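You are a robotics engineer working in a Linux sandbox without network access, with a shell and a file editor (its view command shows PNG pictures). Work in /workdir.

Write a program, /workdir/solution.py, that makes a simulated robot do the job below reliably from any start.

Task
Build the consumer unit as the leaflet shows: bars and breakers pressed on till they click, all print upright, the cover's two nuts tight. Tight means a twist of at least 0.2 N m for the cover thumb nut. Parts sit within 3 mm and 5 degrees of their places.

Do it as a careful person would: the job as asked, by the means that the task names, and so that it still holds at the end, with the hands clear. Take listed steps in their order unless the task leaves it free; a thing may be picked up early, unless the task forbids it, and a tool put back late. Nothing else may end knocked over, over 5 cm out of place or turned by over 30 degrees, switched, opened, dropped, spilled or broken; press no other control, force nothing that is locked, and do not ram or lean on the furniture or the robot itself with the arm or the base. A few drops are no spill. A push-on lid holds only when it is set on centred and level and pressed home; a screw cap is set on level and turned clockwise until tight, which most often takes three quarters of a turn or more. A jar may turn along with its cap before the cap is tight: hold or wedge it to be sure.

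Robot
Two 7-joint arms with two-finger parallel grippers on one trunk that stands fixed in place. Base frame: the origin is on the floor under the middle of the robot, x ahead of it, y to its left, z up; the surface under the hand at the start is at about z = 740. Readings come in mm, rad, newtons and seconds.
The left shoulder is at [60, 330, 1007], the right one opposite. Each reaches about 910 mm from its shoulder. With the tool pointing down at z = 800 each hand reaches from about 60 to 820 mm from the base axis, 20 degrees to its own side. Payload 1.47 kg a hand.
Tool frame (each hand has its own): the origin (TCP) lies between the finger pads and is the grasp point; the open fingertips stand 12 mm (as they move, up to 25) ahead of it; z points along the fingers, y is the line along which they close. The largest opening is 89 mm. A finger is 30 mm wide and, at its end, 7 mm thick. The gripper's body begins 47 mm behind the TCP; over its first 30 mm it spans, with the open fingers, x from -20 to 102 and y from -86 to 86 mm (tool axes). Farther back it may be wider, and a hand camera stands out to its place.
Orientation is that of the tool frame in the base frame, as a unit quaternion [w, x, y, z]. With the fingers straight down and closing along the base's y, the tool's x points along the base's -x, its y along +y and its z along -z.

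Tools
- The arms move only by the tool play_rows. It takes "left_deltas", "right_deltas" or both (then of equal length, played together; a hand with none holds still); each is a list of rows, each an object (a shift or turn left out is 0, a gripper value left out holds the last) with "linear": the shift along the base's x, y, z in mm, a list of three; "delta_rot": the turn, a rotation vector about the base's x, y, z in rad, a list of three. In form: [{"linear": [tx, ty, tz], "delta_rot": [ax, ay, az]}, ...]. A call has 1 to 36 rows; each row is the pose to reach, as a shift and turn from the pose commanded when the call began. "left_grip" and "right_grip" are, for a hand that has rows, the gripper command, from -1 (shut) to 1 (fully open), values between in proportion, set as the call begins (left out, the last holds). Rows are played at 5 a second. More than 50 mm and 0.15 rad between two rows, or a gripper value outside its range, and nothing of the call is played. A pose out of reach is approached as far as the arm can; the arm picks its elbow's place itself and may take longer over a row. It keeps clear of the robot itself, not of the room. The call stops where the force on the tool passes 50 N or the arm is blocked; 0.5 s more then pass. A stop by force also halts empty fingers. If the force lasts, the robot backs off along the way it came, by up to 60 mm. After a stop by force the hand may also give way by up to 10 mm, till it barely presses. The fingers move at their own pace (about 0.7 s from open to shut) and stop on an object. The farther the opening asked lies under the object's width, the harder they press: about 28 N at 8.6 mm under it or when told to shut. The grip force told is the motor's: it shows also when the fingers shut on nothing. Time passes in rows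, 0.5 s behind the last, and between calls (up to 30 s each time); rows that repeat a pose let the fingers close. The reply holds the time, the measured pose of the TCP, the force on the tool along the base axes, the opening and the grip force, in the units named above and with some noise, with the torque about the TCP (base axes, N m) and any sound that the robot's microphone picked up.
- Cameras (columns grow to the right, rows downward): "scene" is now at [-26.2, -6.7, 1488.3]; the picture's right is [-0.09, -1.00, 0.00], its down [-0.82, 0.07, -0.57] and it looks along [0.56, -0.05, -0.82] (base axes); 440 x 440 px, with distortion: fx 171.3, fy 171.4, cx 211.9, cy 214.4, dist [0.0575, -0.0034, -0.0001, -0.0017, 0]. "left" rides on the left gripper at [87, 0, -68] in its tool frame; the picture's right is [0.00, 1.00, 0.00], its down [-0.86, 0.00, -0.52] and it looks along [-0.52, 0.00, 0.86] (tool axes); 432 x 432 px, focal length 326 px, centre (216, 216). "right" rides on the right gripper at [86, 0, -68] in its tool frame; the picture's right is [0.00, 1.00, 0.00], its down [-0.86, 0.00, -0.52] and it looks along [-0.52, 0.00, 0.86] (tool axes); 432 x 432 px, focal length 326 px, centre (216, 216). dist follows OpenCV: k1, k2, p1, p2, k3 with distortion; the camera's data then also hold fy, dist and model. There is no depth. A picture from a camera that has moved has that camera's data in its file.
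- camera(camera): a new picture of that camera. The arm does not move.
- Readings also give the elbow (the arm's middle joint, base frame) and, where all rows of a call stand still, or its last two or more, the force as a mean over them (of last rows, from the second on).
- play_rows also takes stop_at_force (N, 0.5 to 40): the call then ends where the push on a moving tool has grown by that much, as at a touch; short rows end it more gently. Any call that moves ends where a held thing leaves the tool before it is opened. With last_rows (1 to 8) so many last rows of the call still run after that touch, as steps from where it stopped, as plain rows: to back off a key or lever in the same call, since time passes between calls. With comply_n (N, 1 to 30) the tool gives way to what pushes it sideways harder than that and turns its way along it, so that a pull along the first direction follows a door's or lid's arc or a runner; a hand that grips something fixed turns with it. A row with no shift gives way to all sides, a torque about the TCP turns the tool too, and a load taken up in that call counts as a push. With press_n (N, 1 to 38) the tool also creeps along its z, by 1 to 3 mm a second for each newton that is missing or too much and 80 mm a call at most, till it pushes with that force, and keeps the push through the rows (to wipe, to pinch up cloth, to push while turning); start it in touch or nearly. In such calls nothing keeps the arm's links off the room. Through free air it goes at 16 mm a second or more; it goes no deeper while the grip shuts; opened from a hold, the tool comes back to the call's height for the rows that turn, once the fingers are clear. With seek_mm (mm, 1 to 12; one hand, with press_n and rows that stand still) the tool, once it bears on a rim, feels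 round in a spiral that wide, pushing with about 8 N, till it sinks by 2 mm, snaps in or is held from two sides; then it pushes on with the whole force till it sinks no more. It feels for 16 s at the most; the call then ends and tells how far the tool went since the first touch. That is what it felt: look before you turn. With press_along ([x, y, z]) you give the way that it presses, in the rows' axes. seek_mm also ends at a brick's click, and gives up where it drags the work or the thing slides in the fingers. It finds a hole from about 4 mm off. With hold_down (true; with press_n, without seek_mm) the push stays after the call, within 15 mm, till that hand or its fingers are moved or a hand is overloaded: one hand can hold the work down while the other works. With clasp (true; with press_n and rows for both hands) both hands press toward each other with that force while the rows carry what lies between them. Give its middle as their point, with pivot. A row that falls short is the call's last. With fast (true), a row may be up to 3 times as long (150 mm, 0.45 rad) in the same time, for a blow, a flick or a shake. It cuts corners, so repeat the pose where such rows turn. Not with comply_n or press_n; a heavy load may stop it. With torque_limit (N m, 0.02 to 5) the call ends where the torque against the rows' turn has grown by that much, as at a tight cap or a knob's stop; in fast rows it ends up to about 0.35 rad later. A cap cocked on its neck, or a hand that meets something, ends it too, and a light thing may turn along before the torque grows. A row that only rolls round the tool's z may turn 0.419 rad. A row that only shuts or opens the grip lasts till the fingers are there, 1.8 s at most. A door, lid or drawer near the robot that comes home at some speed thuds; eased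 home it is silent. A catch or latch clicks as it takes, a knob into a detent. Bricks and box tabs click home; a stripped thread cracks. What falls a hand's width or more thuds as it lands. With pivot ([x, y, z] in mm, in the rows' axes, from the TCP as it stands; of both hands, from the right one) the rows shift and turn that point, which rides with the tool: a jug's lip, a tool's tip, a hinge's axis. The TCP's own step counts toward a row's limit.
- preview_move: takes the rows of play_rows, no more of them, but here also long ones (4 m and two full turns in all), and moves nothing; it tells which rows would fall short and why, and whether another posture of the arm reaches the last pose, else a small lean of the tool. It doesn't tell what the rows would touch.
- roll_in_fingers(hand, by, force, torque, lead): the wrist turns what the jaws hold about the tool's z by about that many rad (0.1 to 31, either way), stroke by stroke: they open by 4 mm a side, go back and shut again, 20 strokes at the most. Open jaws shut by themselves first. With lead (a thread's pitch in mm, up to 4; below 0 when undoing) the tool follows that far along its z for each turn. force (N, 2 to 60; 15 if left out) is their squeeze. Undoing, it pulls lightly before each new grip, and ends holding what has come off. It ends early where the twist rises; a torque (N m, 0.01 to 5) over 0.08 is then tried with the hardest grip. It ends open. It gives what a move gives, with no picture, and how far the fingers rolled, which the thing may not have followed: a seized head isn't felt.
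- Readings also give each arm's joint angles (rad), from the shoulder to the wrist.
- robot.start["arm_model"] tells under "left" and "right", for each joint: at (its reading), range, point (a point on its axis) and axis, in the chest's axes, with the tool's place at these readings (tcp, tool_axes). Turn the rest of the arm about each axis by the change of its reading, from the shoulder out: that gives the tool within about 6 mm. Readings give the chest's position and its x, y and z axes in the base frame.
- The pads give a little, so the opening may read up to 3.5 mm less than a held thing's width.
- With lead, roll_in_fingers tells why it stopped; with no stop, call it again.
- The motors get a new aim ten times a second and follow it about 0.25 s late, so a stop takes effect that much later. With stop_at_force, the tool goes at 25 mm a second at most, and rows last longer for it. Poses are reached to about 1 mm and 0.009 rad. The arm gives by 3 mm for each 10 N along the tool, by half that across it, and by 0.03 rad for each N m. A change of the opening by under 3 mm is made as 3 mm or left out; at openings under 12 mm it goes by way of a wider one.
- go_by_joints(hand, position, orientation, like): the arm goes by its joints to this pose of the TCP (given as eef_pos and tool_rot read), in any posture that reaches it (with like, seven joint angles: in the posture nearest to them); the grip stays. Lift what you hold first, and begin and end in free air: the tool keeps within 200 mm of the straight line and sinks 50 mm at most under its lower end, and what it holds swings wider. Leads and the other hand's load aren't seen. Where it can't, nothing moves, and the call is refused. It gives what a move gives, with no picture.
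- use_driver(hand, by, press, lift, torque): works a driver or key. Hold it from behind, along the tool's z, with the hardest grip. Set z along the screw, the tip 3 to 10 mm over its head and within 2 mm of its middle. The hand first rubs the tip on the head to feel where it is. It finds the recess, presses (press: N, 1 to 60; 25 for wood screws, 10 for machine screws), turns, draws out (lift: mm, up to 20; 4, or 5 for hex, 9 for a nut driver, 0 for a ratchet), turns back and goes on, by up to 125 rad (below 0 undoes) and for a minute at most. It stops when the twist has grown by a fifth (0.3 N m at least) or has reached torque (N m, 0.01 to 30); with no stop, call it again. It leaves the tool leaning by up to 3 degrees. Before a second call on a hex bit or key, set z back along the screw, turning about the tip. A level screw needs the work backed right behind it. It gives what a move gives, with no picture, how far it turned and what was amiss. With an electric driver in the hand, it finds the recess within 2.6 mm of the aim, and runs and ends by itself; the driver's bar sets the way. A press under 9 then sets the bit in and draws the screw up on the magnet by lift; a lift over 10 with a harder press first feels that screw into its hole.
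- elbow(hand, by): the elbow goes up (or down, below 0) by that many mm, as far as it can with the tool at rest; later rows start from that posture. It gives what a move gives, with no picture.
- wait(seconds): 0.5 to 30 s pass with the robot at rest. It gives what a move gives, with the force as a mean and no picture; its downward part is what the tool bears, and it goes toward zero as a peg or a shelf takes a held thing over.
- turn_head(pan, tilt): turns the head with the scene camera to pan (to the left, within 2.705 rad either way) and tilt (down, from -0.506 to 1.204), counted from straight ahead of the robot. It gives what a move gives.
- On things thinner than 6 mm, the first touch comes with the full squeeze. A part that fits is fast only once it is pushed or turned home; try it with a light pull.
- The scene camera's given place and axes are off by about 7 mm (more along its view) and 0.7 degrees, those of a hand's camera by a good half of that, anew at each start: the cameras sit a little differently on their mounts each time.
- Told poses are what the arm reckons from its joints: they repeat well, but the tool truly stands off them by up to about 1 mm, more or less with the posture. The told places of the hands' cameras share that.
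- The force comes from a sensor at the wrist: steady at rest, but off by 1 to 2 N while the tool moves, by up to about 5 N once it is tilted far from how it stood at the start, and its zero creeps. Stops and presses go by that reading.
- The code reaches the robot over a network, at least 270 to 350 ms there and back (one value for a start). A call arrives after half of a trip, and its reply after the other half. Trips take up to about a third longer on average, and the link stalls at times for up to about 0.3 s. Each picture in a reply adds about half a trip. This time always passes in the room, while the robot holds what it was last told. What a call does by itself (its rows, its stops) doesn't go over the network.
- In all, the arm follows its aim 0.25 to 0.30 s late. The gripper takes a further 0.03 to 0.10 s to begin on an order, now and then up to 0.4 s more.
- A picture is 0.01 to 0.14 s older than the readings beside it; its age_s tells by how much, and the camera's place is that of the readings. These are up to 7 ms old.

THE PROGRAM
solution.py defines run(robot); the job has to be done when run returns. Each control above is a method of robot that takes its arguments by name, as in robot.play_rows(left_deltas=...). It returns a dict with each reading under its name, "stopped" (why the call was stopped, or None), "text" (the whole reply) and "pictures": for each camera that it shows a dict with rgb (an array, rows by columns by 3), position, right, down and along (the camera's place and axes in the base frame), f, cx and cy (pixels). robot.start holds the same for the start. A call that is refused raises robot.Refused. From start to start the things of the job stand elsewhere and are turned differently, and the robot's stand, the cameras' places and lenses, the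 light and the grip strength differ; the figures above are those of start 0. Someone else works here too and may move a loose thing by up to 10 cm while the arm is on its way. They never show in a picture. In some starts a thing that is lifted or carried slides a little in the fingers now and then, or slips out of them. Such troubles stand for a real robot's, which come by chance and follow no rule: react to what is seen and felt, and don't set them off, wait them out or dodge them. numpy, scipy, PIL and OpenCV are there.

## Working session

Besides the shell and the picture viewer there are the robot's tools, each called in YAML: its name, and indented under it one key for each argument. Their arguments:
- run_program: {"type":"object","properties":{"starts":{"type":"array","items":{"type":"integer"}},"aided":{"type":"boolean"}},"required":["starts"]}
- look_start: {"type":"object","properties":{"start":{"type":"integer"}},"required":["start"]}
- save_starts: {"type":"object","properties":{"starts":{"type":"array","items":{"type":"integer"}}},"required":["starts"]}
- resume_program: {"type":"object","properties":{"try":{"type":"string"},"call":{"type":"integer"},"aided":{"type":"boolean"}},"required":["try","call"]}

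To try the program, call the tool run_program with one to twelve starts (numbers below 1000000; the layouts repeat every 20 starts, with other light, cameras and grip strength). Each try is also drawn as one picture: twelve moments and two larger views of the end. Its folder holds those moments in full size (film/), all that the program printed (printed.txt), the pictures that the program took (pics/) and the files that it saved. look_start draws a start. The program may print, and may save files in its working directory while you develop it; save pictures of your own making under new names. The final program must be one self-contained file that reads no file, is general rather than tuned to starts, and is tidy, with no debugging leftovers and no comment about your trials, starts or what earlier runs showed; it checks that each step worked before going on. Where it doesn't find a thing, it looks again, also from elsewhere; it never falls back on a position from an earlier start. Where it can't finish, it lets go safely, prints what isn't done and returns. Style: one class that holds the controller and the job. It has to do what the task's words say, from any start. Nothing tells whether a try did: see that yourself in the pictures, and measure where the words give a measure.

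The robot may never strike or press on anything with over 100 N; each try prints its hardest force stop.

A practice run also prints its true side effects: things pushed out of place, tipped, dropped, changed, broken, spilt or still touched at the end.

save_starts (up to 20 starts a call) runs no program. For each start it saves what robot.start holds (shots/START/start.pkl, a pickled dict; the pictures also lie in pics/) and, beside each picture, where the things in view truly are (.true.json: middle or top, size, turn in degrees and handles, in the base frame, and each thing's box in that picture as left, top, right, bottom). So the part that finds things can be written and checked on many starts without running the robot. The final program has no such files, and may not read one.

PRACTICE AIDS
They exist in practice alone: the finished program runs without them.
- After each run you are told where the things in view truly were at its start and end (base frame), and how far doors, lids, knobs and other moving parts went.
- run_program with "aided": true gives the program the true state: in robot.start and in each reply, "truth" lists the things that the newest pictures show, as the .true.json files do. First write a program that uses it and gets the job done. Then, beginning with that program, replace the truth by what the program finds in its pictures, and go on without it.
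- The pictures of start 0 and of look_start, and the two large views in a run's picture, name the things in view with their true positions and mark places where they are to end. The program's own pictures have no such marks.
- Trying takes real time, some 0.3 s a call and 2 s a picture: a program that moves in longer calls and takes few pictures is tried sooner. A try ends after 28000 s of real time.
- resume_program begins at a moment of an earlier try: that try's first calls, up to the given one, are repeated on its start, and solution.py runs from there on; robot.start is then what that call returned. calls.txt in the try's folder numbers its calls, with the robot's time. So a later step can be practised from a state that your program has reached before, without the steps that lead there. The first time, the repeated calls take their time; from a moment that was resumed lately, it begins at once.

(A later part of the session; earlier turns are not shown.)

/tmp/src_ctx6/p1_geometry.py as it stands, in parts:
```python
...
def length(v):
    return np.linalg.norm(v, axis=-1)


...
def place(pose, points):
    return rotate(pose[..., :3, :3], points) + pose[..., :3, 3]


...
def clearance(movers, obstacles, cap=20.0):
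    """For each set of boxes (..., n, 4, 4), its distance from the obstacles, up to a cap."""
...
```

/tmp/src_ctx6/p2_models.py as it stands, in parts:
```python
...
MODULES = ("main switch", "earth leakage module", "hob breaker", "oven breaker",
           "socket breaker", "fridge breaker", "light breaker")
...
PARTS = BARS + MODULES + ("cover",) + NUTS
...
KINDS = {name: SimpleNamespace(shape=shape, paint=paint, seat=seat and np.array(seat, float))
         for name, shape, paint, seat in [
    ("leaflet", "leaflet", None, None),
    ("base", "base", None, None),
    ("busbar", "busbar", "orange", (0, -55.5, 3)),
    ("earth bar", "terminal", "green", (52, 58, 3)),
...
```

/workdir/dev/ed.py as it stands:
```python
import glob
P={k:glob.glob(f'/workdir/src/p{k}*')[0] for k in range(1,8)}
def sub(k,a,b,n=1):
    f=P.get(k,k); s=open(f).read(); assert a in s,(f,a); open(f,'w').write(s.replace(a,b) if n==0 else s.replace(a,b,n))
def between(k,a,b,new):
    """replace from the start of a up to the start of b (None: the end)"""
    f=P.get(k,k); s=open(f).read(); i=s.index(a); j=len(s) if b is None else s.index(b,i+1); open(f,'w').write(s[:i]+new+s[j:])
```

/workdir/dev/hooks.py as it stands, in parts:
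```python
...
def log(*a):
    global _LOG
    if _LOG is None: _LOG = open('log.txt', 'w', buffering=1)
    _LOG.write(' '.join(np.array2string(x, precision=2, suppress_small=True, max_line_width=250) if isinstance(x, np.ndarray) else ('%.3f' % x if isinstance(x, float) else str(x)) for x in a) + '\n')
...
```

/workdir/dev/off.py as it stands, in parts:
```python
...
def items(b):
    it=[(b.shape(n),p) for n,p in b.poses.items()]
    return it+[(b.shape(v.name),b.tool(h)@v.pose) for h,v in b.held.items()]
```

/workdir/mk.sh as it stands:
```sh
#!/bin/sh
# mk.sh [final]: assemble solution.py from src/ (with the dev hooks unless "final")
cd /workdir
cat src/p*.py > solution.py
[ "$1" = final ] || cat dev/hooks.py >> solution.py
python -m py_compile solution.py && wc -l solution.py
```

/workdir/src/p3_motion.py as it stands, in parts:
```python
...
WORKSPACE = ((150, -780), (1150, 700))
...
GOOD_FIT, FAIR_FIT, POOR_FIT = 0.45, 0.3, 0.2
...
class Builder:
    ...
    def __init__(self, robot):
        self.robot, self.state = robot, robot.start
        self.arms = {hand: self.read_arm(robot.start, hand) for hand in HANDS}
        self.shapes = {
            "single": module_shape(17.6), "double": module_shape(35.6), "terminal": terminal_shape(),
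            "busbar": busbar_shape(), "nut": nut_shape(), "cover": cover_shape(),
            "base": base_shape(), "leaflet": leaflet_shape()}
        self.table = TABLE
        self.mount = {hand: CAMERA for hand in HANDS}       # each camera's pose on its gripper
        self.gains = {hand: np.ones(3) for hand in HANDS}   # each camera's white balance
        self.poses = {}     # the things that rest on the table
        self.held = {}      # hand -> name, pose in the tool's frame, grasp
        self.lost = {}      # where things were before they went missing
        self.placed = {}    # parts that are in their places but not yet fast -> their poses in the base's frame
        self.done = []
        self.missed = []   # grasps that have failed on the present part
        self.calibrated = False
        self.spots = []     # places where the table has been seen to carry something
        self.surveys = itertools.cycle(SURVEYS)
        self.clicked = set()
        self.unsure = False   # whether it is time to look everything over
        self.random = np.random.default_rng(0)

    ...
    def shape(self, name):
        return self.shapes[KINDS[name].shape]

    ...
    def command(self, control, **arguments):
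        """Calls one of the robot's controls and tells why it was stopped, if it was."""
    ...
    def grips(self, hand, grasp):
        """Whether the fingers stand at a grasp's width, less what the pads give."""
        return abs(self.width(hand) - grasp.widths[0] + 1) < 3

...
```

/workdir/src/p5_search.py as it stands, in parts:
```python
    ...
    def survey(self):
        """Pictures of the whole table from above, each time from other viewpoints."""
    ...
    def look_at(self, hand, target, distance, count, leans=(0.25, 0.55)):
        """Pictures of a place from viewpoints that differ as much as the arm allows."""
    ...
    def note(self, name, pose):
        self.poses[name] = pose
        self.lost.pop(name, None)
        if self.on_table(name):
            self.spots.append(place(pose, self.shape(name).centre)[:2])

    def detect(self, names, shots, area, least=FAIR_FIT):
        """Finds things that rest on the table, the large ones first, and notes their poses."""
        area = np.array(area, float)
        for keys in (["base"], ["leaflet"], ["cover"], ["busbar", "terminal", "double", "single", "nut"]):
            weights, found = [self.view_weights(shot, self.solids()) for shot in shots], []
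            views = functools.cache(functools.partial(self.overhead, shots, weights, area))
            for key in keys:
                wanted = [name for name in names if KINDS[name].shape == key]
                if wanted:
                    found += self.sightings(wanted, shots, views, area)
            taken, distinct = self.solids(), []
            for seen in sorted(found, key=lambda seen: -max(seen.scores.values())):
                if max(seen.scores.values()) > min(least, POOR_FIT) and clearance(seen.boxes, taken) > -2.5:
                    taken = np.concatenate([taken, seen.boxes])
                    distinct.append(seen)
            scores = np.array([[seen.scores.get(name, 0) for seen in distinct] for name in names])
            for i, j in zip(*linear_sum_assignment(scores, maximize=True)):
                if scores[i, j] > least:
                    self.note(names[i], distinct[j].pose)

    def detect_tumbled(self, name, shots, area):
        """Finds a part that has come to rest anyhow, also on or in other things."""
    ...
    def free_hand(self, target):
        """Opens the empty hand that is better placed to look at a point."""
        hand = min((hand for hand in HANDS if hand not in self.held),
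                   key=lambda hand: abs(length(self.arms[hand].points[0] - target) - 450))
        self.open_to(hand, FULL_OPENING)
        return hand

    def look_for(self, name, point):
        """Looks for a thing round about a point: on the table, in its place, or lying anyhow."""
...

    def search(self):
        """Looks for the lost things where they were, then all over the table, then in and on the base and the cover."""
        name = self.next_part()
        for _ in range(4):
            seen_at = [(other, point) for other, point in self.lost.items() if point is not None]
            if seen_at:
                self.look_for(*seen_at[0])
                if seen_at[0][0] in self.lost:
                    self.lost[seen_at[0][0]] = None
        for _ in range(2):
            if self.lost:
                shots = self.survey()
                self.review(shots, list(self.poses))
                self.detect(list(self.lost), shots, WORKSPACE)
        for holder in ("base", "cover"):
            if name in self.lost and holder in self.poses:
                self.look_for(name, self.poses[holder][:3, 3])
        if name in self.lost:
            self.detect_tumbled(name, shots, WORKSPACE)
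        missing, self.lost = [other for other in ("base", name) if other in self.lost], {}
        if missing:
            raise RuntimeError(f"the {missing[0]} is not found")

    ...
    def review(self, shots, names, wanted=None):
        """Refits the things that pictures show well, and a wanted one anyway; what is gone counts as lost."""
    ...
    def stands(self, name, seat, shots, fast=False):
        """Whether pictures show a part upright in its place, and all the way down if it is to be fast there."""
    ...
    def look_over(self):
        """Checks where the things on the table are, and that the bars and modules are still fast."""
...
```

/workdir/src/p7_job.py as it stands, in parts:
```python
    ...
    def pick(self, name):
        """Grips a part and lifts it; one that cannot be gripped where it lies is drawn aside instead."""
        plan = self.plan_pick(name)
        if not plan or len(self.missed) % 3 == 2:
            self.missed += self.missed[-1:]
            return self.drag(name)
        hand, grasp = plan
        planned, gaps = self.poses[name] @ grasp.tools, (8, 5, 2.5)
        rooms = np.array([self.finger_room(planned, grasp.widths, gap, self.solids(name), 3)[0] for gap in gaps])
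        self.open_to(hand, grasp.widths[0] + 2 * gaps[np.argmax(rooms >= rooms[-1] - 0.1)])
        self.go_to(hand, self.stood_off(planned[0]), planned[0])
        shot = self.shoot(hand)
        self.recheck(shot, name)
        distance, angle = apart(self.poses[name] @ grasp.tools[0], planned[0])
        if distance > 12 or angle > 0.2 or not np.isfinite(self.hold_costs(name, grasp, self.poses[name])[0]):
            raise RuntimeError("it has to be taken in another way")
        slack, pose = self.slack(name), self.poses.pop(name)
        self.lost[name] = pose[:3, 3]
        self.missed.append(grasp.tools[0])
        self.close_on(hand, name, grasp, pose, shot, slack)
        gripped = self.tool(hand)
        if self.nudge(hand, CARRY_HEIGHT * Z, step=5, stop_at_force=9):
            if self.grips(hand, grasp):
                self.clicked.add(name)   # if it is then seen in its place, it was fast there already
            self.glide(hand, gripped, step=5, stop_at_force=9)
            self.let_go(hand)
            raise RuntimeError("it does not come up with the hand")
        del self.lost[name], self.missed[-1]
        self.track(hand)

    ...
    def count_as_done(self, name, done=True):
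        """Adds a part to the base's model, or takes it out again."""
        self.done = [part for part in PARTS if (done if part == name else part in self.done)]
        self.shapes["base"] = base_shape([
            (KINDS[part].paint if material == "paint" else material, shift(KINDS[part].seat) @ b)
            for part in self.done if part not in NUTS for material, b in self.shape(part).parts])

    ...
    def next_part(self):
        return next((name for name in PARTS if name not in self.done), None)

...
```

```bash
cd /workdir; python - <<'E'
import sys; sys.path.insert(0,'dev')
from ed import *
sub(5,'''        """Finds things that rest on the table, the large ones first, and notes their poses."""
''','''        """Finds things that rest on the table, the large ones first, and notes their poses.

        A weak sighting of a small part only tells where to look for it more closely.
        """
''')
sub(5,'''                if max(seen.scores.values()) > min(least, POOR_FIT) and clearance(seen.boxes, taken) > -2.5:
''','''                ruled_out = any(length(seen.pose[:2, 3] - point[:2]) < 20 for point in self.ruled_out)
                if (max(seen.scores.values()) > (GOOD_FIT if ruled_out else min(least, POOR_FIT))
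                        and clearance(seen.boxes, taken) > -2.5):
''')
sub(5,'''                if scores[i, j] > least:
                    self.note(names[i], distinct[j].pose)
''','''                small = self.shape(names[i]).radius < 100
                if scores[i, j] > (GOOD_FIT if small else least):
                    self.note(names[i], distinct[j].pose)
                elif scores[i, j] > POOR_FIT and small and self.lost[names[i]] is None:
                    self.lost[names[i]] = distinct[j].pose[:3, 3]
''')
between(5,'    def search(self):','        for holder in ("base", "cover"):','''    def follow_leads(self):
        """Looks closely wherever a lost thing was, or seems to be."""
        for _ in range(8):
            name, point = next((lead for lead in self.lost.items() if lead[1] is not None), (None, None))
            if name:
                self.look_for(name, point)
            if name in self.lost:
                self.lost[name] = None
                self.ruled_out.append(point)

    def search(self):
        """Looks for the lost things where they were, then all over the table, then in and on the base and the cover."""
        name = self.next_part()
        self.follow_leads()
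        for _ in range(2):
            if self.lost:
                shots = self.survey()
                self.review(shots, list(self.poses))
                self.detect(list(self.lost), shots, WORKSPACE)
                self.follow_leads()
''')
sub(3,'''        self.surveys = ''','''        self.ruled_out = []   # places where a close look has not found what was sought
        self.surveys = ''')
E
./mk.sh
f(){ awk -v a=$3 -v b=$4 '{if(match($0,/#[0-9]+|@[0-9]+/)){n=substr($0,RSTART+1,RLENGTH-1)+0}} n>=a&&n<=b' runs/$1_start$2/log.txt | grep -v -E "^  #[0-9]+ (t|shot)" | cut -c1-200; }; echo 63; f 021 63 690 740; echo 98; f 025 98 846 875; grep -h -A14 "== look_over" runs/025_start8[2578]/log.txt | grep -v "^  #" | head -5; grep -c "== look_over" runs/025_*/log.txt | tr '\n' ' '
```

```text
2017 solution.py
63
    gripped off [-0.33  0.    0.22  0.    0.74  0.  ] traced 94
    track fridge breaker edges 0.958
== pass_on @696 right ['fridge breaker']
 -- seat right
    track fridge breaker edges 0.808
    measure base 1 score 0.201 share 0.613 moved [ 0.39 -1.   -0.01 -0.   -0.   -1.03]
TROUBLE advance the base is no longer where it was
== search @701 ['fridge breaker']
 -- look_for base
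    measure leaflet 1 score 0.801 share 0.345 moved [-3.93  3.41  0.   -0.    0.   -0.31]
    measure second nut 1 score 0.815 share 0.304 moved [ 0.36 -4.62  0.   -0.    0.    1.49]
detect cpu 0.397 [706, 709, 713] missing [] {'base': [524.0, -2.0, 739.0]}
== pass_on @713 right ['fridge breaker']
 -- seat right
    track fridge breaker edges 0.833
    measure base 1 score 0.757 share 0.607 moved [-0.55 -0.33 -0.03  0.   -0.    0.06]
    track fridge breaker edges 0.847
    measure base 1 score 0.692 share 0.475 moved [ 0.26  0.26 -0.06 -0.   -0.    0.01]
== fasten @730 fridge breaker []
    measure base 1 score 0.718 share 0.574 moved [ 0.22 -0.37 -0.05 -0.   -0.   -0.14]
    measure fridge breaker 1 score 0.703 share 0.673 moved [-0.71  0.49  3.16 -0.43  0.16  0.88]
98
== fasten @850 cover []
    measure base 1 score 0.648 share 0.263 moved [ 0.08 -0.08  0.01  0.    0.    0.64]
    measure cover 4 score 0.427 share 0.453 moved [-0.33 -0.14  1.6  -0.66  0.2  -0.11]
TROUBLE advance it does not stand in its place
== search @852 []
 -- look_for cover
    measure base 1 score 0.412 share 1.000 moved [-0.16  0.57  0.07  0.    0.   -0.09]
    measure leaflet 1 score 0.953 share 0.450 moved [ 8.84  4.23  0.   -0.   -0.    0.08]
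detect cpu 0.092 [856, 859, 863] missing ['cover'] {}
    measure cover 4 score 0.802 share 0.863 moved [-0.34 -0.22  0.05 -0.12  0.06  0.01]
== fasten @863 cover []
    measure base 1 score 0.751 share 0.305 moved [-0.04 -0.13 -0.01  0.    0.    0.11]
    measure cover 4 score 0.855 share 0.857 moved [-0.65  0.09  0.15 -0.26  0.1  -0.16]
DONE cover t 1594.100
== pick @865 first nut []
    plan right w 26.400 lean 0.000 tip [0. 0. 7.] cpu 4.580
    measure leaflet 1 score 0.842 share 0.236 moved [-1.16  3.18  0.    0.    0.   -0.17]
TROUBLE advance it has to be taken in another way
== pick @869 first nut []
    plan right w 26.400 lean 0.000 tip [0. 0. 7.] cpu 3.953
    measure leaflet 1 score 0.840 share 0.245 moved [-2.06  3.5   0.    0.    0.   -0.16]
== look_over @711 []
 -- survey
--
== look_over @696 []
 -- survey
runs/025_start82/log.txt:1 runs/025_start83/log.txt:2 runs/025_start85/log.txt:1 runs/025_start87/log.txt:1 runs/025_start88/log.txt:1 runs/025_start89/log.txt:1 runs/025_start93/log.txt:4 runs/025_start94/log.txt:2 runs/025_start96/log.txt:1 runs/025_start97/log.txt:2 runs/025_start98/log.txt:1 runs/025_start99/log.txt:1 
```

```bash
cd /workdir; python - <<'E'
import sys; sys.path.insert(0,'dev')
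from ed import *
between(5,'    def look_for(self','    def follow_leads','''    def look_for(self, name, point):
        """Looks for a thing round about a point: in its place, on the table, or lying anyhow."""
        target = np.array([point[0], point[1], self.table])
        shots = self.look_at(self.free_hand(target), target, 340, 3, leans=(0.1, 0.35))
        if not shots:
            return
        if name == self.next_part() and "base" in self.poses:
            seats = [seat for seat in self.seats(name)[:2] if self.stands(name, seat, shots)]
            if seats:
                self.placed[name] = seats[0]
                del self.lost[name]
        self.review(shots, list(self.poses))
        for other in list(self.lost):
            if self.lost[other] is not None and length(self.lost[other][:2] - target[:2]) < 150 or other == name:
                self.detect([other], shots, (target[:2] - 250, target[:2] + 250), GOOD_FIT)
        if name in self.lost and name in PARTS and "base" in self.poses:
            self.detect_tumbled(name, shots, (target[:2] - 190, target[:2] + 190))

''')
E
python - <<'E'
import glob,re,collections,numpy as np
T=collections.defaultdict(list)
for run in sorted(glob.glob('/workdir/runs/025_*')):
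    cur=None
    for l in open(run+'/log.txt'):
        if l.startswith('=='): cur=l.split()[1]
        m=re.match(r'    measure (.*) 4 score (\S+) share (\S+) moved \[(.*)\]',l)
        if m and cur=='look_over':
            v=np.array(m[4].split(),float); T[m[1]].append((float(m[2]),float(m[3]),abs(v[:2]).max(),v[2],abs(v[3:5]).max()))
for k,v in T.items():
    v=np.array(v); print('%-22s'%k,len(v),'score min %.2f med %.2f share min %.2f  xy max %.1f z %.1f..%.1f tilt max %.1f'%(v[:,0].min(),np.median(v[:,0]),v[:,1].min(),v[:,2].max(),v[:,3].min(),v[:,3].max(),v[:,4].max()))
E
grep -h -E "pressed" runs/025_*/log.txt | awk '{print $2,$3,$6}' | sort | uniq -c; grep -h -E "twist|nut top" runs/025_*/log.txt | tr -s ' \n' ' ' | cut -c1-1100
```

```text
busbar                 11 score min 0.48 med 0.76 share min 0.41  xy max 1.6 z -0.4..0.7 tilt max 3.9
earth bar              11 score min 0.51 med 0.71 share min 0.93  xy max 0.9 z -0.3..1.4 tilt max 1.8
neutral bar            11 score min 0.58 med 0.70 share min 0.93  xy max 0.7 z -0.2..1.3 tilt max 1.8
main switch            11 score min 0.65 med 0.71 share min 0.90  xy max 0.8 z -1.1..0.3 tilt max 1.0
earth leakage module   11 score min 0.67 med 0.72 share min 0.71  xy max 1.1 z -1.3..0.3 tilt max 1.7
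hob breaker            11 score min 0.61 med 0.66 share min 0.63  xy max 1.4 z -1.1..0.5 tilt max 1.6
oven breaker           11 score min 0.66 med 0.71 share min 0.66  xy max 1.3 z -0.9..0.8 tilt max 1.7
socket breaker         11 score min 0.68 med 0.70 share min 0.70  xy max 1.3 z -0.9..0.9 tilt max 1.5
fridge breaker         11 score min 0.60 med 0.69 share min 0.71  xy max 1.6 z -0.9..0.3 tilt max 1.7
light breaker          11 score min 0.65 med 0.71 share min 0.82  xy max 0.8 z -1.0..0.2 tilt max 0.9
      1 10 True False
     13 14 True False
     16 18 True False
     23 22 True False
      3 22 True True
     22 26 True False
      2 26 True True
      9 30 True False
      4 30 True True
      6 34 True False
      7 38 True False
      2 38 True True
 twist 0.320 nut top 72.841 strokes 28 twist 0.357 nut top 72.241 strokes 28 twist 0.357 nut top 71.050 strokes 28 twist 0.391 nut top 72.050 strokes 28 twist 0.419 nut top 72.943 strokes 28 twist 0.359 nut top 72.843 strokes 28 twist 0.357 nut top 72.171 strokes 28 twist 0.431 nut top 72.271 strokes 28 twist 0.369 nut top 72.690 strokes 28 twist 0.342 nut top 72.690 strokes 28 twist 0.318 nut top 72.806 strokes 28 twist 0.402 nut top 72.106 strokes 28 twist 0.378 nut top 72.809 strokes 28 twist 0.333 nut top 72.709 strokes 28 twist 0.367 nut top 72.894 strokes 28 twist 0.455 nut top 72.794 strokes 28 twist 0.355 nut top 72.229 strokes 28 twist 0.410 nut top 71.829 strokes 28 twist 0.393 nut top 72.579 strokes 28 twist 0.395 nut top 72.579 strokes 28 twist 0.379 nut top 72.561 strokes 28 twist 0.408 nut top 72.361 strokes 28 
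```

```bash
cd /workdir; python - <<'E'
import sys; sys.path.insert(0,'dev')
from ed import *
between(5,'    def look_over(self','    def traced','''    def look_over(self):
        """Checks where the things on the table are, and that the modules are still fast."""
        self.review(self.survey(), list(self.poses))
        modules = [name for name in self.done if name in MODULES]
        if "base" in self.poses and modules and "cover" not in self.done:
            shots = self.look_at(self.free_hand(self.poses["base"][:3, 3]), place(self.poses["base"], 40 * Z), 230, 3)
            self.review(shots, ["base"])
            for name in modules * bool(shots and "base" in self.poses):
                self.count_as_done(name, False)
                if self.stands(name, self.seats(name)[0], shots, fast=True):
                    self.count_as_done(name)
                else:
                    self.clicked.discard(name)
                    self.lost[name] = place(self.poses["base"], KINDS[name].seat)
        self.unsure = False

''')
E
grep -B7 -A4 "TROUBLE posture" runs/025_start98/log.txt | cut -c1-260; grep -h -B3 "slipped out" runs/025_*/log.txt | grep -v "^--" | cut -c1-200
```

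```text
  #356 t658 l play 1x [0. 0. 0.] [0. 0. 0.] left_grip=1.0 -> [490.8, 180.1, 894.1] F [0.82, -0.13, 0.2] T [0.07, 0.07, -0.15] w 88.900  
  #357 t660 l play 3x [29.6 54.2 44.3] [0. 0. 0.]  -> [520.3, 234.3, 938.0] F [1.2, -0.2, 0.4] T [0.07, 0.07, -0.14] w 88.900  
  #359 shot right
    track earth leakage module edges 0.919
== pass_on @359 right ['earth leakage module']
 -- seat right
  #360 t664 l go_b  -> [359.5, 470.2, 1039.4] F [0.5, -0.1, -0.1] T [0.0, 0.08, -0.01] w 88.900 [-0.464, -0.508, 0.019, 2.307, 0.014, 1.34, 0.052] 
TROUBLE posture [0.38 0.23 0.1  1.87 0.05 1.02 2.2 ]
  #361 t666 r go_b  -> [514.4, 31.2, 926.0] F [0.9, -0.2, 0.3] T [-0.02, 0.11, -0.04] w 0.000 [0.749, 0.363, -0.037, 1.705, -0.14, 1.025, 1.161] stopped (right hand): the held thing left the tool; the commanded pose is now the measured one
TROUBLE advance it slipped out of the fingers
== search @361 []
 -- look_for earth leakage module
  #788 shot right
    gripped off [-0.05  0.   -0.09  0.   -0.41  0.  ] traced 33
  #789 t1438 r play 19x [ 0.  0. 92.] [0. 0. 0.] stop_at_force=9 -> [641.8, -231.4, 842.7] F [0.0, 0.4, -0.2] T [-0.05, 0.0, -0.01] w 0.000  stopped in row 15 (right hand): the held thing left the too
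TROUBLE advance it slipped out of the fingers
    gripped off [-0.12  0.    0.05  0.   -0.32  0.  ] traced 100
  #567 t1035 l play 19x [ 0.  0. 92.] [0. 0. 0.] stop_at_force=9 -> [560.5, 166.3, 785.8] F [-0.3, 0.5, -0.3] T [-0.07, -0.04, 0.02] w 37.600  stops so far: 1, the hardest at 50 N | stopped in row 6 (
  #568 t1036 l play 5x [  0.   -0.2 -24.8] [0.002 0.001 0.003] stop_at_force=9 -> [561.2, 165.6, 782.5] F [-0.2, 0.7, 0.2] T [-0.08, -0.02, 0.03] w 0.000  stops so far: 1, the hardest at 50 N | stoppe
TROUBLE advance it slipped out of the fingers
    gripped off [ 0.01  0.    0.39  0.   -0.12  0.  ] traced 122
  #731 t1346 l play 19x [ 0.  0. 92.] [0. 0. 0.] stop_at_force=9 -> [540.2, 338.0, 834.0] F [-0.3, 0.0, 0.0] T [0.03, -0.04, 0.03] w 37.200  stops so far: 1, the hardest at 50 N | stopped in row 16 (l
  #732 t1349 l play 15x [ -0.1   0.1 -72.7] [ 0.     0.004 -0.   ] stop_at_force=9 -> [540.7, 338.5, 782.6] F [0.0, -0.1, 0.3] T [0.02, 0.02, 0.03] w 0.000  stops so far: 1, the hardest at 50 N | stop
TROUBLE advance it slipped out of the fingers
  #360 t664 l go_b  -> [359.5, 470.2, 1039.4] F [0.5, -0.1, -0.1] T [0.0, 0.08, -0.01] w 88.900 [-0.464, -0.508, 0.019, 2.307, 0.014, 1.34, 0.052] 
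TROUBLE posture [0.38 0.23 0.1  1.87 0.05 1.02 2.2 ]
  #361 t666 r go_b  -> [514.4, 31.2, 926.0] F [0.9, -0.2, 0.3] T [-0.02, 0.11, -0.04] w 0.000 [0.749, 0.363, -0.037, 1.705, -0.14, 1.025, 1.161] stopped (right hand): the held thing left the tool; the
TROUBLE advance it slipped out of the fingers
 -- seat right
  #691 t1238 l go_b  -> [359.9, 470.2, 1039.6] F [0.9, -2.0, -1.8] T [0.27, 0.11, 0.02] w 88.900 [-0.468, -0.506, 0.024, 2.306, 0.012, 1.342, 0.049] stops so far: 1, the hardest at 50 N
  #692 t1242 r go_b  -> [546.7, 86.9, 946.6] F [-0.3, 0.1, 0.9] T [-0.01, -0.1, 0.0] w 0.000 [0.555, 0.644, 0.183, 1.21, -0.012, 1.304, 0.476] stops so far: 1, the hardest at 50 N | stopped (right han
TROUBLE advance it slipped out of the fingers
```

```bash
cd /workdir; python - <<'E'
import sys; sys.path.insert(0,'dev')
from ed import *
sub(7,'''            if self.grips(hand, grasp):
                self.clicked''','''            self.command("wait", seconds=1)
            if self.grips(hand, grasp):
                self.clicked''')
E
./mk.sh
```

```text
2019 solution.py
```

run_program:
  starts: [93,113,87,99,66]
  aided: true

```text
start 93: the program ran to its end; ended at 2115 s after 1069 calls; force stops 1, the hardest at 62 N; side effects: none; picture: runs/027_start93/film.png
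truly, at the start (base frame, mm): consumer unit base middle [695.0, -109.0, 776.0], turned 98.0 degrees; consumer unit cover middle [571.0, -390.0, 750.0], turned -83.0 degrees; neutral terminal bar middle [510.0, -163.0, 747.0], turned 62.0 degrees; earth terminal bar middle [482.0, 250.0, 747.0], turned -164.0 degrees; insulated busbar middle [683.0, 194.0, 746.0], turned -156.0 degrees; main switch module middle [752.0, 94.0, 758.0], turned 87.0 degrees; earth leakage module middle [613.0, 85.0, 758.0], turned -80.0 degrees; hob breaker module middle [449.0, 28.0, 749.0], turned 158.0 degrees; oven breaker module middle [832.0, 215.0, 749.0], turned -102.0 degrees; socket breaker module middle [570.0, 447.0, 749.0], turned -60.0 degrees; fridge breaker module middle [470.0, 141.0, 749.0], turned -87.0 degrees; light breaker module middle [565.0, 373.0, 749.0], turned -60.0 degrees; cover thumb nut middle [841.0, -293.0, 748.0], turned -69.0 degrees
truly, at the end (base frame, mm): consumer unit base middle [696.0, -109.0, 776.0], turned 98.0 degrees; consumer unit cover middle [697.0, -108.0, 804.0], turned 98.0 degrees; main switch module middle [695.0, -45.0, 782.0], turned 98.0 degrees; earth leakage module middle [700.0, -80.0, 782.0], turned 99.0 degrees; hob breaker module middle [704.0, -107.0, 782.0], turned 98.0 degrees; oven breaker module middle [707.0, -125.0, 782.0], turned 98.0 degrees; socket breaker module middle [709.0, -143.0, 783.0], turned 98.0 degrees; fridge breaker module middle [712.0, -161.0, 783.0], turned 98.0 degrees; light breaker module middle [715.0, -179.0, 783.0], turned 98.0 degrees; cover thumb nut middle [710.0, -209.0, 805.0], turned -163.0 degrees; cover thumb nut middle [681.0, -9.0, 805.0], turned 28.0 degrees

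start 113: the program ran to its end; ended at 2099 s after 1065 calls; force stops 2, the hardest at 62 N; side effects: none; picture: runs/027_start113/film.png
truly, at the start (base frame, mm): consumer unit base middle [695.0, -109.0, 776.0], turned 98.0 degrees; consumer unit cover middle [571.0, -390.0, 750.0], turned -83.0 degrees; neutral terminal bar middle [510.0, -163.0, 747.0], turned 62.0 degrees; earth terminal bar middle [482.0, 250.0, 747.0], turned -164.0 degrees; insulated busbar middle [683.0, 194.0, 746.0], turned -156.0 degrees; main switch module middle [752.0, 94.0, 758.0], turned 87.0 degrees; earth leakage module middle [613.0, 85.0, 758.0], turned -80.0 degrees; hob breaker module middle [449.0, 28.0, 749.0], turned 158.0 degrees; oven breaker module middle [832.0, 215.0, 749.0], turned -102.0 degrees; socket breaker module middle [570.0, 447.0, 749.0], turned -60.0 degrees; fridge breaker module middle [470.0, 141.0, 749.0], turned -87.0 degrees; light breaker module middle [565.0, 373.0, 749.0], turned -60.0 degrees; cover thumb nut middle [718.0, -405.0, 748.0], turned 179.0 degrees; cover thumb nut middle [841.0, -293.0, 748.0], turned -69.0 degrees
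truly, at the end (base frame, mm): consumer unit base middle [693.0, -110.0, 776.0], turned 98.0 degrees; consumer unit cover middle [693.0, -109.0, 804.0], turned 97.0 degrees; main switch module middle [693.0, -46.0, 782.0], turned 97.0 degrees; earth leakage module middle [698.0, -82.0, 783.0], turned 98.0 degrees; hob breaker module middle [702.0, -109.0, 782.0], turned 98.0 degrees; oven breaker module middle [704.0, -127.0, 782.0], turned 98.0 degrees; socket breaker module middle [707.0, -144.0, 783.0], turned 98.0 degrees; fridge breaker module middle [709.0, -162.0, 783.0], turned 98.0 degrees; light breaker module middle [712.0, -180.0, 782.0], turned 98.0 degrees; cover thumb nut middle [680.0, -10.0, 805.0], turned -142.0 degrees; cover thumb nut middle [707.0, -210.0, 805.0], turned -4.0 degrees

start 87: the program ran to its end; ended at 1951 s after 995 calls; force stops 1, the hardest at 50 N; side effects: none; picture: runs/027_start87/film.png
truly, at the start (base frame, mm): consumer unit base middle [497.0, -136.0, 776.0], turned 13.0 degrees; consumer unit cover middle [389.0, -435.0, 750.0], turned -90.0 degrees; neutral terminal bar middle [254.0, -230.0, 747.0], turned 83.0 degrees; earth terminal bar middle [272.0, -58.0, 747.0], turned -89.0 degrees; insulated busbar middle [315.0, -202.0, 753.0], turned -105.0 degrees; main switch module middle [361.0, 359.0, 758.0], turned 27.0 degrees; earth leakage module middle [540.0, 256.0, 758.0], turned -90.0 degrees; hob breaker module middle [237.0, 44.0, 749.0], turned -144.0 degrees; oven breaker module middle [556.0, 81.0, 749.0], turned -161.0 degrees; socket breaker module middle [308.0, 136.0, 749.0], turned -65.0 degrees; fridge breaker module middle [427.0, 158.0, 749.0], turned -74.0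 degrees; light breaker module middle [301.0, 246.0, 749.0], turned 5.0 degrees; cover thumb nut middle [626.0, -332.0, 748.0], turned 160.0 degrees; cover thumb nut middle [578.0, -400.0, 748.0], turned -178.0 degrees
truly, at the end (base frame, mm): consumer unit base middle [498.0, -136.0, 776.0], turned 13.0 degrees; consumer unit cover middle [498.0, -137.0, 804.0], turned 13.0 degrees; main switch module middle [562.0, -130.0, 782.0], turned 13.0 degrees; earth leakage module middle [527.0, -138.0, 783.0], turned 13.0 degrees; hob breaker module middle [500.0, -145.0, 783.0], turned 13.0 degrees; oven breaker module middle [482.0, -148.0, 782.0], turned 13.0 degrees; socket breaker module middle [465.0, -153.0, 782.0], turned 13.0 degrees; fridge breaker module middle [447.0, -157.0, 782.0], turned 13.0 degrees; light breaker module middle [430.0, -161.0, 783.0], turned 13.0 degrees; cover thumb nut middle [399.0, -159.0, 805.0], turned 165.0 degrees; cover thumb nut middle [596.0, -114.0, 805.0], turned -171.0 degrees

start 99: the program ran to its end; ended at 2019 s after 1014 calls; force stops 0; side effects: none; picture: runs/027_start99/film.png
truly, at the start (base frame, mm): consumer unit base middle [534.0, -16.0, 776.0], turned -164.0 degrees; consumer unit cover middle [455.0, -332.0, 750.0], turned -78.0 degrees; neutral terminal bar middle [326.0, -129.0, 747.0], turned 97.0 degrees; earth terminal bar middle [303.0, 45.0, 747.0], turned 7.0 degrees; insulated busbar middle [368.0, -4.0, 753.0], turned -89.0 degrees; main switch module middle [302.0, 143.0, 758.0], turned 170.0 degrees; earth leakage module middle [548.0, 217.0, 758.0], turned 1.0 degrees; hob breaker module middle [634.0, 338.0, 749.0], turned 169.0 degrees; oven breaker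 module middle [415.0, 277.0, 749.0], turned -60.0 degrees; socket breaker module middle [432.0, 389.0, 749.0], turned -58.0 degrees; fridge breaker module middle [415.0, 210.0, 749.0], turned 143.0 degrees; light breaker module middle [295.0, 401.0, 749.0], turned 137.0 degrees; cover thumb nut middle [291.0, -326.0, 748.0], turned -38.0 degrees; cover thumb nut middle [611.0, -210.0, 748.0], turned 116.0 degrees; leaflet middle [813.0, 32.0, 873.0], turned -89.0 degrees
truly, at the end (base frame, mm): consumer unit base middle [532.0, -15.0, 776.0], turned -165.0 degrees; consumer unit cover middle [533.0, -14.0, 804.0], turned -165.0 degrees; main switch module middle [469.0, -23.0, 783.0], turned -165.0 degrees; earth leakage module middle [504.0, -14.0, 782.0], turned -165.0 degrees; hob breaker module middle [530.0, -7.0, 782.0], turned -165.0 degrees; oven breaker module middle [547.0, -3.0, 782.0], turned -165.0 degrees; socket breaker module middle [564.0, 3.0, 782.0], turned -165.0 degrees; fridge breaker module middle [582.0, 7.0, 782.0], turned -165.0 degrees; light breaker module middle [599.0, 11.0, 783.0], turned -165.0 degrees; cover thumb nut middle [434.0, -41.0, 805.0], turned -65.0 degrees; cover thumb nut middle [629.0, 12.0, 805.0], turned 109.0 degrees

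start 66: the program ran to its end; ended at 2045 s after 1028 calls; force stops 2, the hardest at 50 N; side effects: none; picture: runs/027_start66/film.png
truly, at the start (base frame, mm): consumer unit base middle [500.0, -24.0, 776.0], turned -87.0 degrees; consumer unit cover middle [502.0, -381.0, 750.0], turned -1.0 degrees; neutral terminal bar middle [350.0, -77.0, 747.0], turned 87.0 degrees; earth terminal bar middle [342.0, 77.0, 747.0], turned 62.0 degrees; insulated busbar middle [301.0, -163.0, 746.0], turned -87.0 degrees; main switch module middle [593.0, 196.0, 758.0], turned 69.0 degrees; earth leakage module middle [310.0, 229.0, 758.0], turned -32.0 degrees; hob breaker module middle [480.0, 264.0, 749.0], turned 180.0 degrees; oven breaker module middle [582.0, 336.0, 775.0], turned 57.0 degrees; socket breaker module middle [444.0, 422.0, 749.0], turned 98.0 degrees; fridge breaker module middle [450.0, 149.0, 749.0], turned 94.0 degrees; light breaker module middle [646.0, -93.0, 749.0], turned 178.0 degrees; cover thumb nut middle [703.0, -276.0, 748.0], turned -118.0 degrees; cover thumb nut middle [559.0, -235.0, 748.0], turned 131.0 degrees; leaflet middle [819.0, 3.0, 873.0], turned -95.0 degrees
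truly, at the end (base frame, mm): consumer unit base middle [501.0, -25.0, 776.0], turned -87.0 degrees; consumer unit cover middle [501.0, -26.0, 804.0], turned -87.0 degrees; main switch module middle [496.0, -88.0, 783.0], turned -87.0 degrees; earth leakage module middle [494.0, -53.0, 782.0], turned -87.0 degrees; hob breaker module middle [493.0, -25.0, 783.0], turned -87.0 degrees; oven breaker module middle [492.0, -7.0, 783.0], turned -87.0 degrees; socket breaker module middle [491.0, 11.0, 783.0], turned -87.0 degrees; fridge breaker module middle [490.0, 29.0, 783.0], turned -87.0 degrees; light breaker module middle [489.0, 47.0, 783.0], turned -87.0 degrees; cover thumb nut middle [506.0, -126.0, 805.0], turned -86.0 degrees; cover thumb nut middle [496.0, 76.0, 805.0], turned 123.0 degrees
```

```bash
cd /workdir; cp -r src /tmp/src_ctx7a; for d in runs/027_*; do echo $d $(grep -c DONE $d/log.txt) $(tail -1 $d/log.txt) looks $(grep -c "look_for" $d/log.txt) surveys $(grep -c "survey" $d/log.txt); grep TROUBLE $d/log.txt | cut -c1-120 | uniq -c; done; grep -h -E "twist" runs/027_*/log.txt | tr -s ' \n' ' '; grep -h -E "pressed" runs/027_start{93,113}/log.txt | cut -c1-60 | tr -s ' \n' ' '
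```

```text
runs/027_start113 13 END sim 2099 real 2736 cpu 72 calls 1065 looks 3 surveys 2
      1 TROUBLE advance the fingers did not get hold of it
      1 TROUBLE advance it slipped out of the fingers
runs/027_start66 13 END sim 2045 real 2639 cpu 76 calls 1028 looks 2 surveys 2
      1 TROUBLE advance the earth leakage module is no longer where it was
      1 TROUBLE advance the fingers did not get hold of it
runs/027_start87 13 END sim 1951 real 2589 cpu 69 calls 995 looks 1 surveys 2
runs/027_start93 13 END sim 2115 real 2702 cpu 77 calls 1069 looks 1 surveys 3
      4 TROUBLE advance it has to be taken in another way
runs/027_start99 13 END sim 2019 real 2760 cpu 81 calls 1014 looks 1 surveys 2
      2 TROUBLE advance the fingers did not get hold of it
 twist 0.364 twist 0.401 twist 0.408 twist 0.362 twist 0.377 twist 0.370 twist 0.424 twist 0.406 twist 0.351 twist 0.309  pressed 22 True height -0.273 False pressed 22 True height -0.300 False pressed 22 True height -0.014 False pressed 30 True height -0.631 False pressed 26 True height -0.750 False pressed 30 True height -0.169 True pressed 22 True height -0.604 False pressed 18 True height -0.336 False pressed 14 True height 0.090 False pressed 18 True height -0.200 False pressed 22 True height -0.760 False pressed 22 True height -0.684 False pressed 22 True height -0.785 False pressed 26 True height -1.366 False pressed 18 True height -0.909 False pressed 34 True height -0.974 False pressed 30 True height -0.398 True pressed 18 True height -0.695 False pressed 34 True height -1.128 False pressed 38 True height -0.960 True 
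```

```bash
cd /workdir; for d in runs/025_* runs/027_*; do awk -v d=${d: -3} '/^== pick/{p=$4" "$5} /taken in another way/{printf "%s:%s; ", d, p}' $d/log.txt; done; echo; grep -B6 "taken in another" runs/027_start93/log.txt | cut -c1-170 | head -34;  grep -B7 "did not get hold" runs/027_start99/log.txt | cut -c1-170
```

```text
t83:second nut; t83:second nut; t85:first nut; t94:first nut; t94:first nut; t94:first nut; t97:first nut; t97:first nut; t97:first nut; t97:first nut; t98:first nut; t93:second nut; t93:second nut; t93:second nut; t93:second nut; 
DONE first nut t 1767.800
== pick @919 second nut []
    plan right w 26.400 lean 0.000 tip [0. 0. 7.] cpu 2.653
  #920 t1772 r play 1x [0. 0. 0.] [0. 0. 0.] right_grip=-0.05 -> [679.5, 3.0, 878.8] F [-0.65, 0.58, -1.02] T [-0.08, -0.13, -0.01] w 42.600  stops so far: 1, the hardest
  #921 t1774 r go_b  -> [715.9, -407.2, 847.7] F [-1.3, 0.8, -0.7] T [-0.13, -0.19, -0.01] w 42.600 [-0.065, 0.782, -0.079, 1.253, 0.065, 1.108, -1.4] stops so far: 1, th
  #923 shot right
TROUBLE advance it has to be taken in another way
== pick @923 second nut []
    plan right w 26.400 lean 0.000 tip [0. 0. 7.] cpu 2.638
  #924 t1780 r play 1x [0. 0. 0.] [0. 0. 0.] right_grip=-0.05 -> [716.4, -405.5, 848.4] F [-0.83, 0.62, -0.88] T [-0.08, -0.1, -0.01] w 42.600  stops so far: 1, the harde
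  #925 t1781 r go_b  -> [717.3, -405.9, 848.3] F [-0.6, 0.8, -0.5] T [-0.12, -0.08, -0.01] w 42.600 [-0.18, 0.782, 0.099, 1.253, -0.08, 1.105, -1.702] stops so far: 1, th
  #927 shot right
TROUBLE advance it has to be taken in another way
== pick @927 second nut []
    plan right w 26.400 lean 0.000 tip [0. 0. 7.] cpu 2.596
  #928 t1787 r play 1x [0. 0. 0.] [0. 0. 0.] right_grip=-0.05 -> [717.1, -406.1, 847.8] F [-0.6, 1.07, -0.68] T [-0.14, -0.1, -0.02] w 42.600  stops so far: 1, the hardes
  #929 t1788 r go_b  -> [717.4, -405.6, 848.0] F [-0.7, 0.7, -0.8] T [-0.1, -0.1, -0.01] w 42.600 [-0.154, 0.782, 0.061, 1.251, -0.051, 1.105, -1.503] stops so far: 1, th
  #931 shot right
TROUBLE advance it has to be taken in another way
--
    measure base 1 score 0.775 share 0.939 moved [ 0.35  0.16  0.   -0.    0.   -0.1 ]
== pick @958 second nut []
    plan right w 26.400 lean 0.000 tip [0. 0. 7.] cpu 2.486
  #959 t1834 r play 1x [0. 0. 0.] [0. 0. 0.] right_grip=-0.05 -> [316.1, -569.7, 1055.7] F [-0.18, 0.03, -1.39] T [-0.04, -0.1, -0.04] w 42.600  stops so far: 1, the hard
  #960 t1837 r go_b  -> [716.5, -406.4, 847.7] F [-0.3, 0.3, -1.1] T [-0.04, -0.04, -0.01] w 42.600 [-0.126, 0.78, 0.012, 1.253, -0.005, 1.107, -1.114] stops so far: 1, t
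  #962 shot right
TROUBLE advance it has to be taken in another way
  #184 shot right
    measure neutral bar 20 score 0.615 share 0.970 moved [-0.51  0.21  6.46 -0.   -2.72 -0.27]
  #185 t341 r play 1x [-5.3 -1.8 -0.4] [ 0.005 -0.014 -0.046]  -> [517.4, 81.0, 938.3] F [0.1, 0.6, 0.8] T [-0.11, -0.04, 0.04] w 25.900  
  #186 t345 r play 14x [-27.5  56.8 -27.1] [ 0.004 -0.002 -0.001] stop_at_force=7 -> [489.8, 138.0, 911.2] F [0.0, 0.5, 0.9] T [-0.13, -0.06, 0.02] w 25.900  
  #187 t346 r play 1x [0. 0. 0.] [0. 0. 0.] right_grip=-1.0 -> [491.0, 136.8, 911.7] F [0.51, -0.73, 1.04] T [-0.12, -0.06, -0.06] w 8.000  
  #188 t347 r play 1x [0. 0. 0.] [0. 0. 0.] right_grip=-0.42 -> [489.6, 137.7, 911.5] F [0.34, -0.17, 0.75] T [-0.11, -0.05, 0.01] w 25.900  
  #189 t349 r play 3x [ 30.3 -62.7  30.3] [0. 0. 0.]  -> [519.6, 75.7, 941.9] F [-0.4, 0.4, 0.6] T [-0.09, -0.06, -0.04] w 25.900  
TROUBLE advance the fingers did not get hold of it
--
  #741 t1358 r go_b  -> [574.9, -115.3, 879.5] F [-0.2, 0.0, 0.9] T [0.0, -0.14, 0.0] w 27.600 [0.218, 0.658, 0.073, 1.365, 0.258, 1.466, -1.904] 
  #742 t1360 r go_b  -> [496.6, -322.1, 845.3] F [0.0, 0.0, 0.8] T [0.02, -0.07, 0.01] w 27.600 [0.363, 0.079, -0.346, 2.335, 0.038, 0.731, -1.785] 
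  #744 shot right
  #745 t1364 r play 1x [-0.3 -1.6 -7.1] [ 0.003  0.    -0.001]  -> [496.5, -324.4, 838.3] F [0.0, 0.1, 0.9] T [0.02, -0.06, 0.02] w 27.600  
  #746 t1367 r play 14x [ -0.1   0.8 -68.4] [ 0.003  0.    -0.001] stop_at_force=7 -> [496.4, -323.1, 786.1] F [-0.5, -0.3, 2.1] T [0.0, -0.07, 0.02] w 27.600  stopped in
  #747 t1368 r play 1x [0. 0. 0.] [0. 0. 0.] right_grip=-0.38 -> [496.4, -322.9, 786.1] F [-0.11, -0.18, 1.37] T [0.0, -0.04, 0.02] w 27.600  
  #748 t1370 r play 3x [ 0. -0. 76.] [0. 0. 0.]  -> [496.2, -323.5, 862.5] F [0.1, 0.0, 1.1] T [0.01, -0.04, 0.01] w 27.600  
TROUBLE advance the fingers did not get hold of it
```

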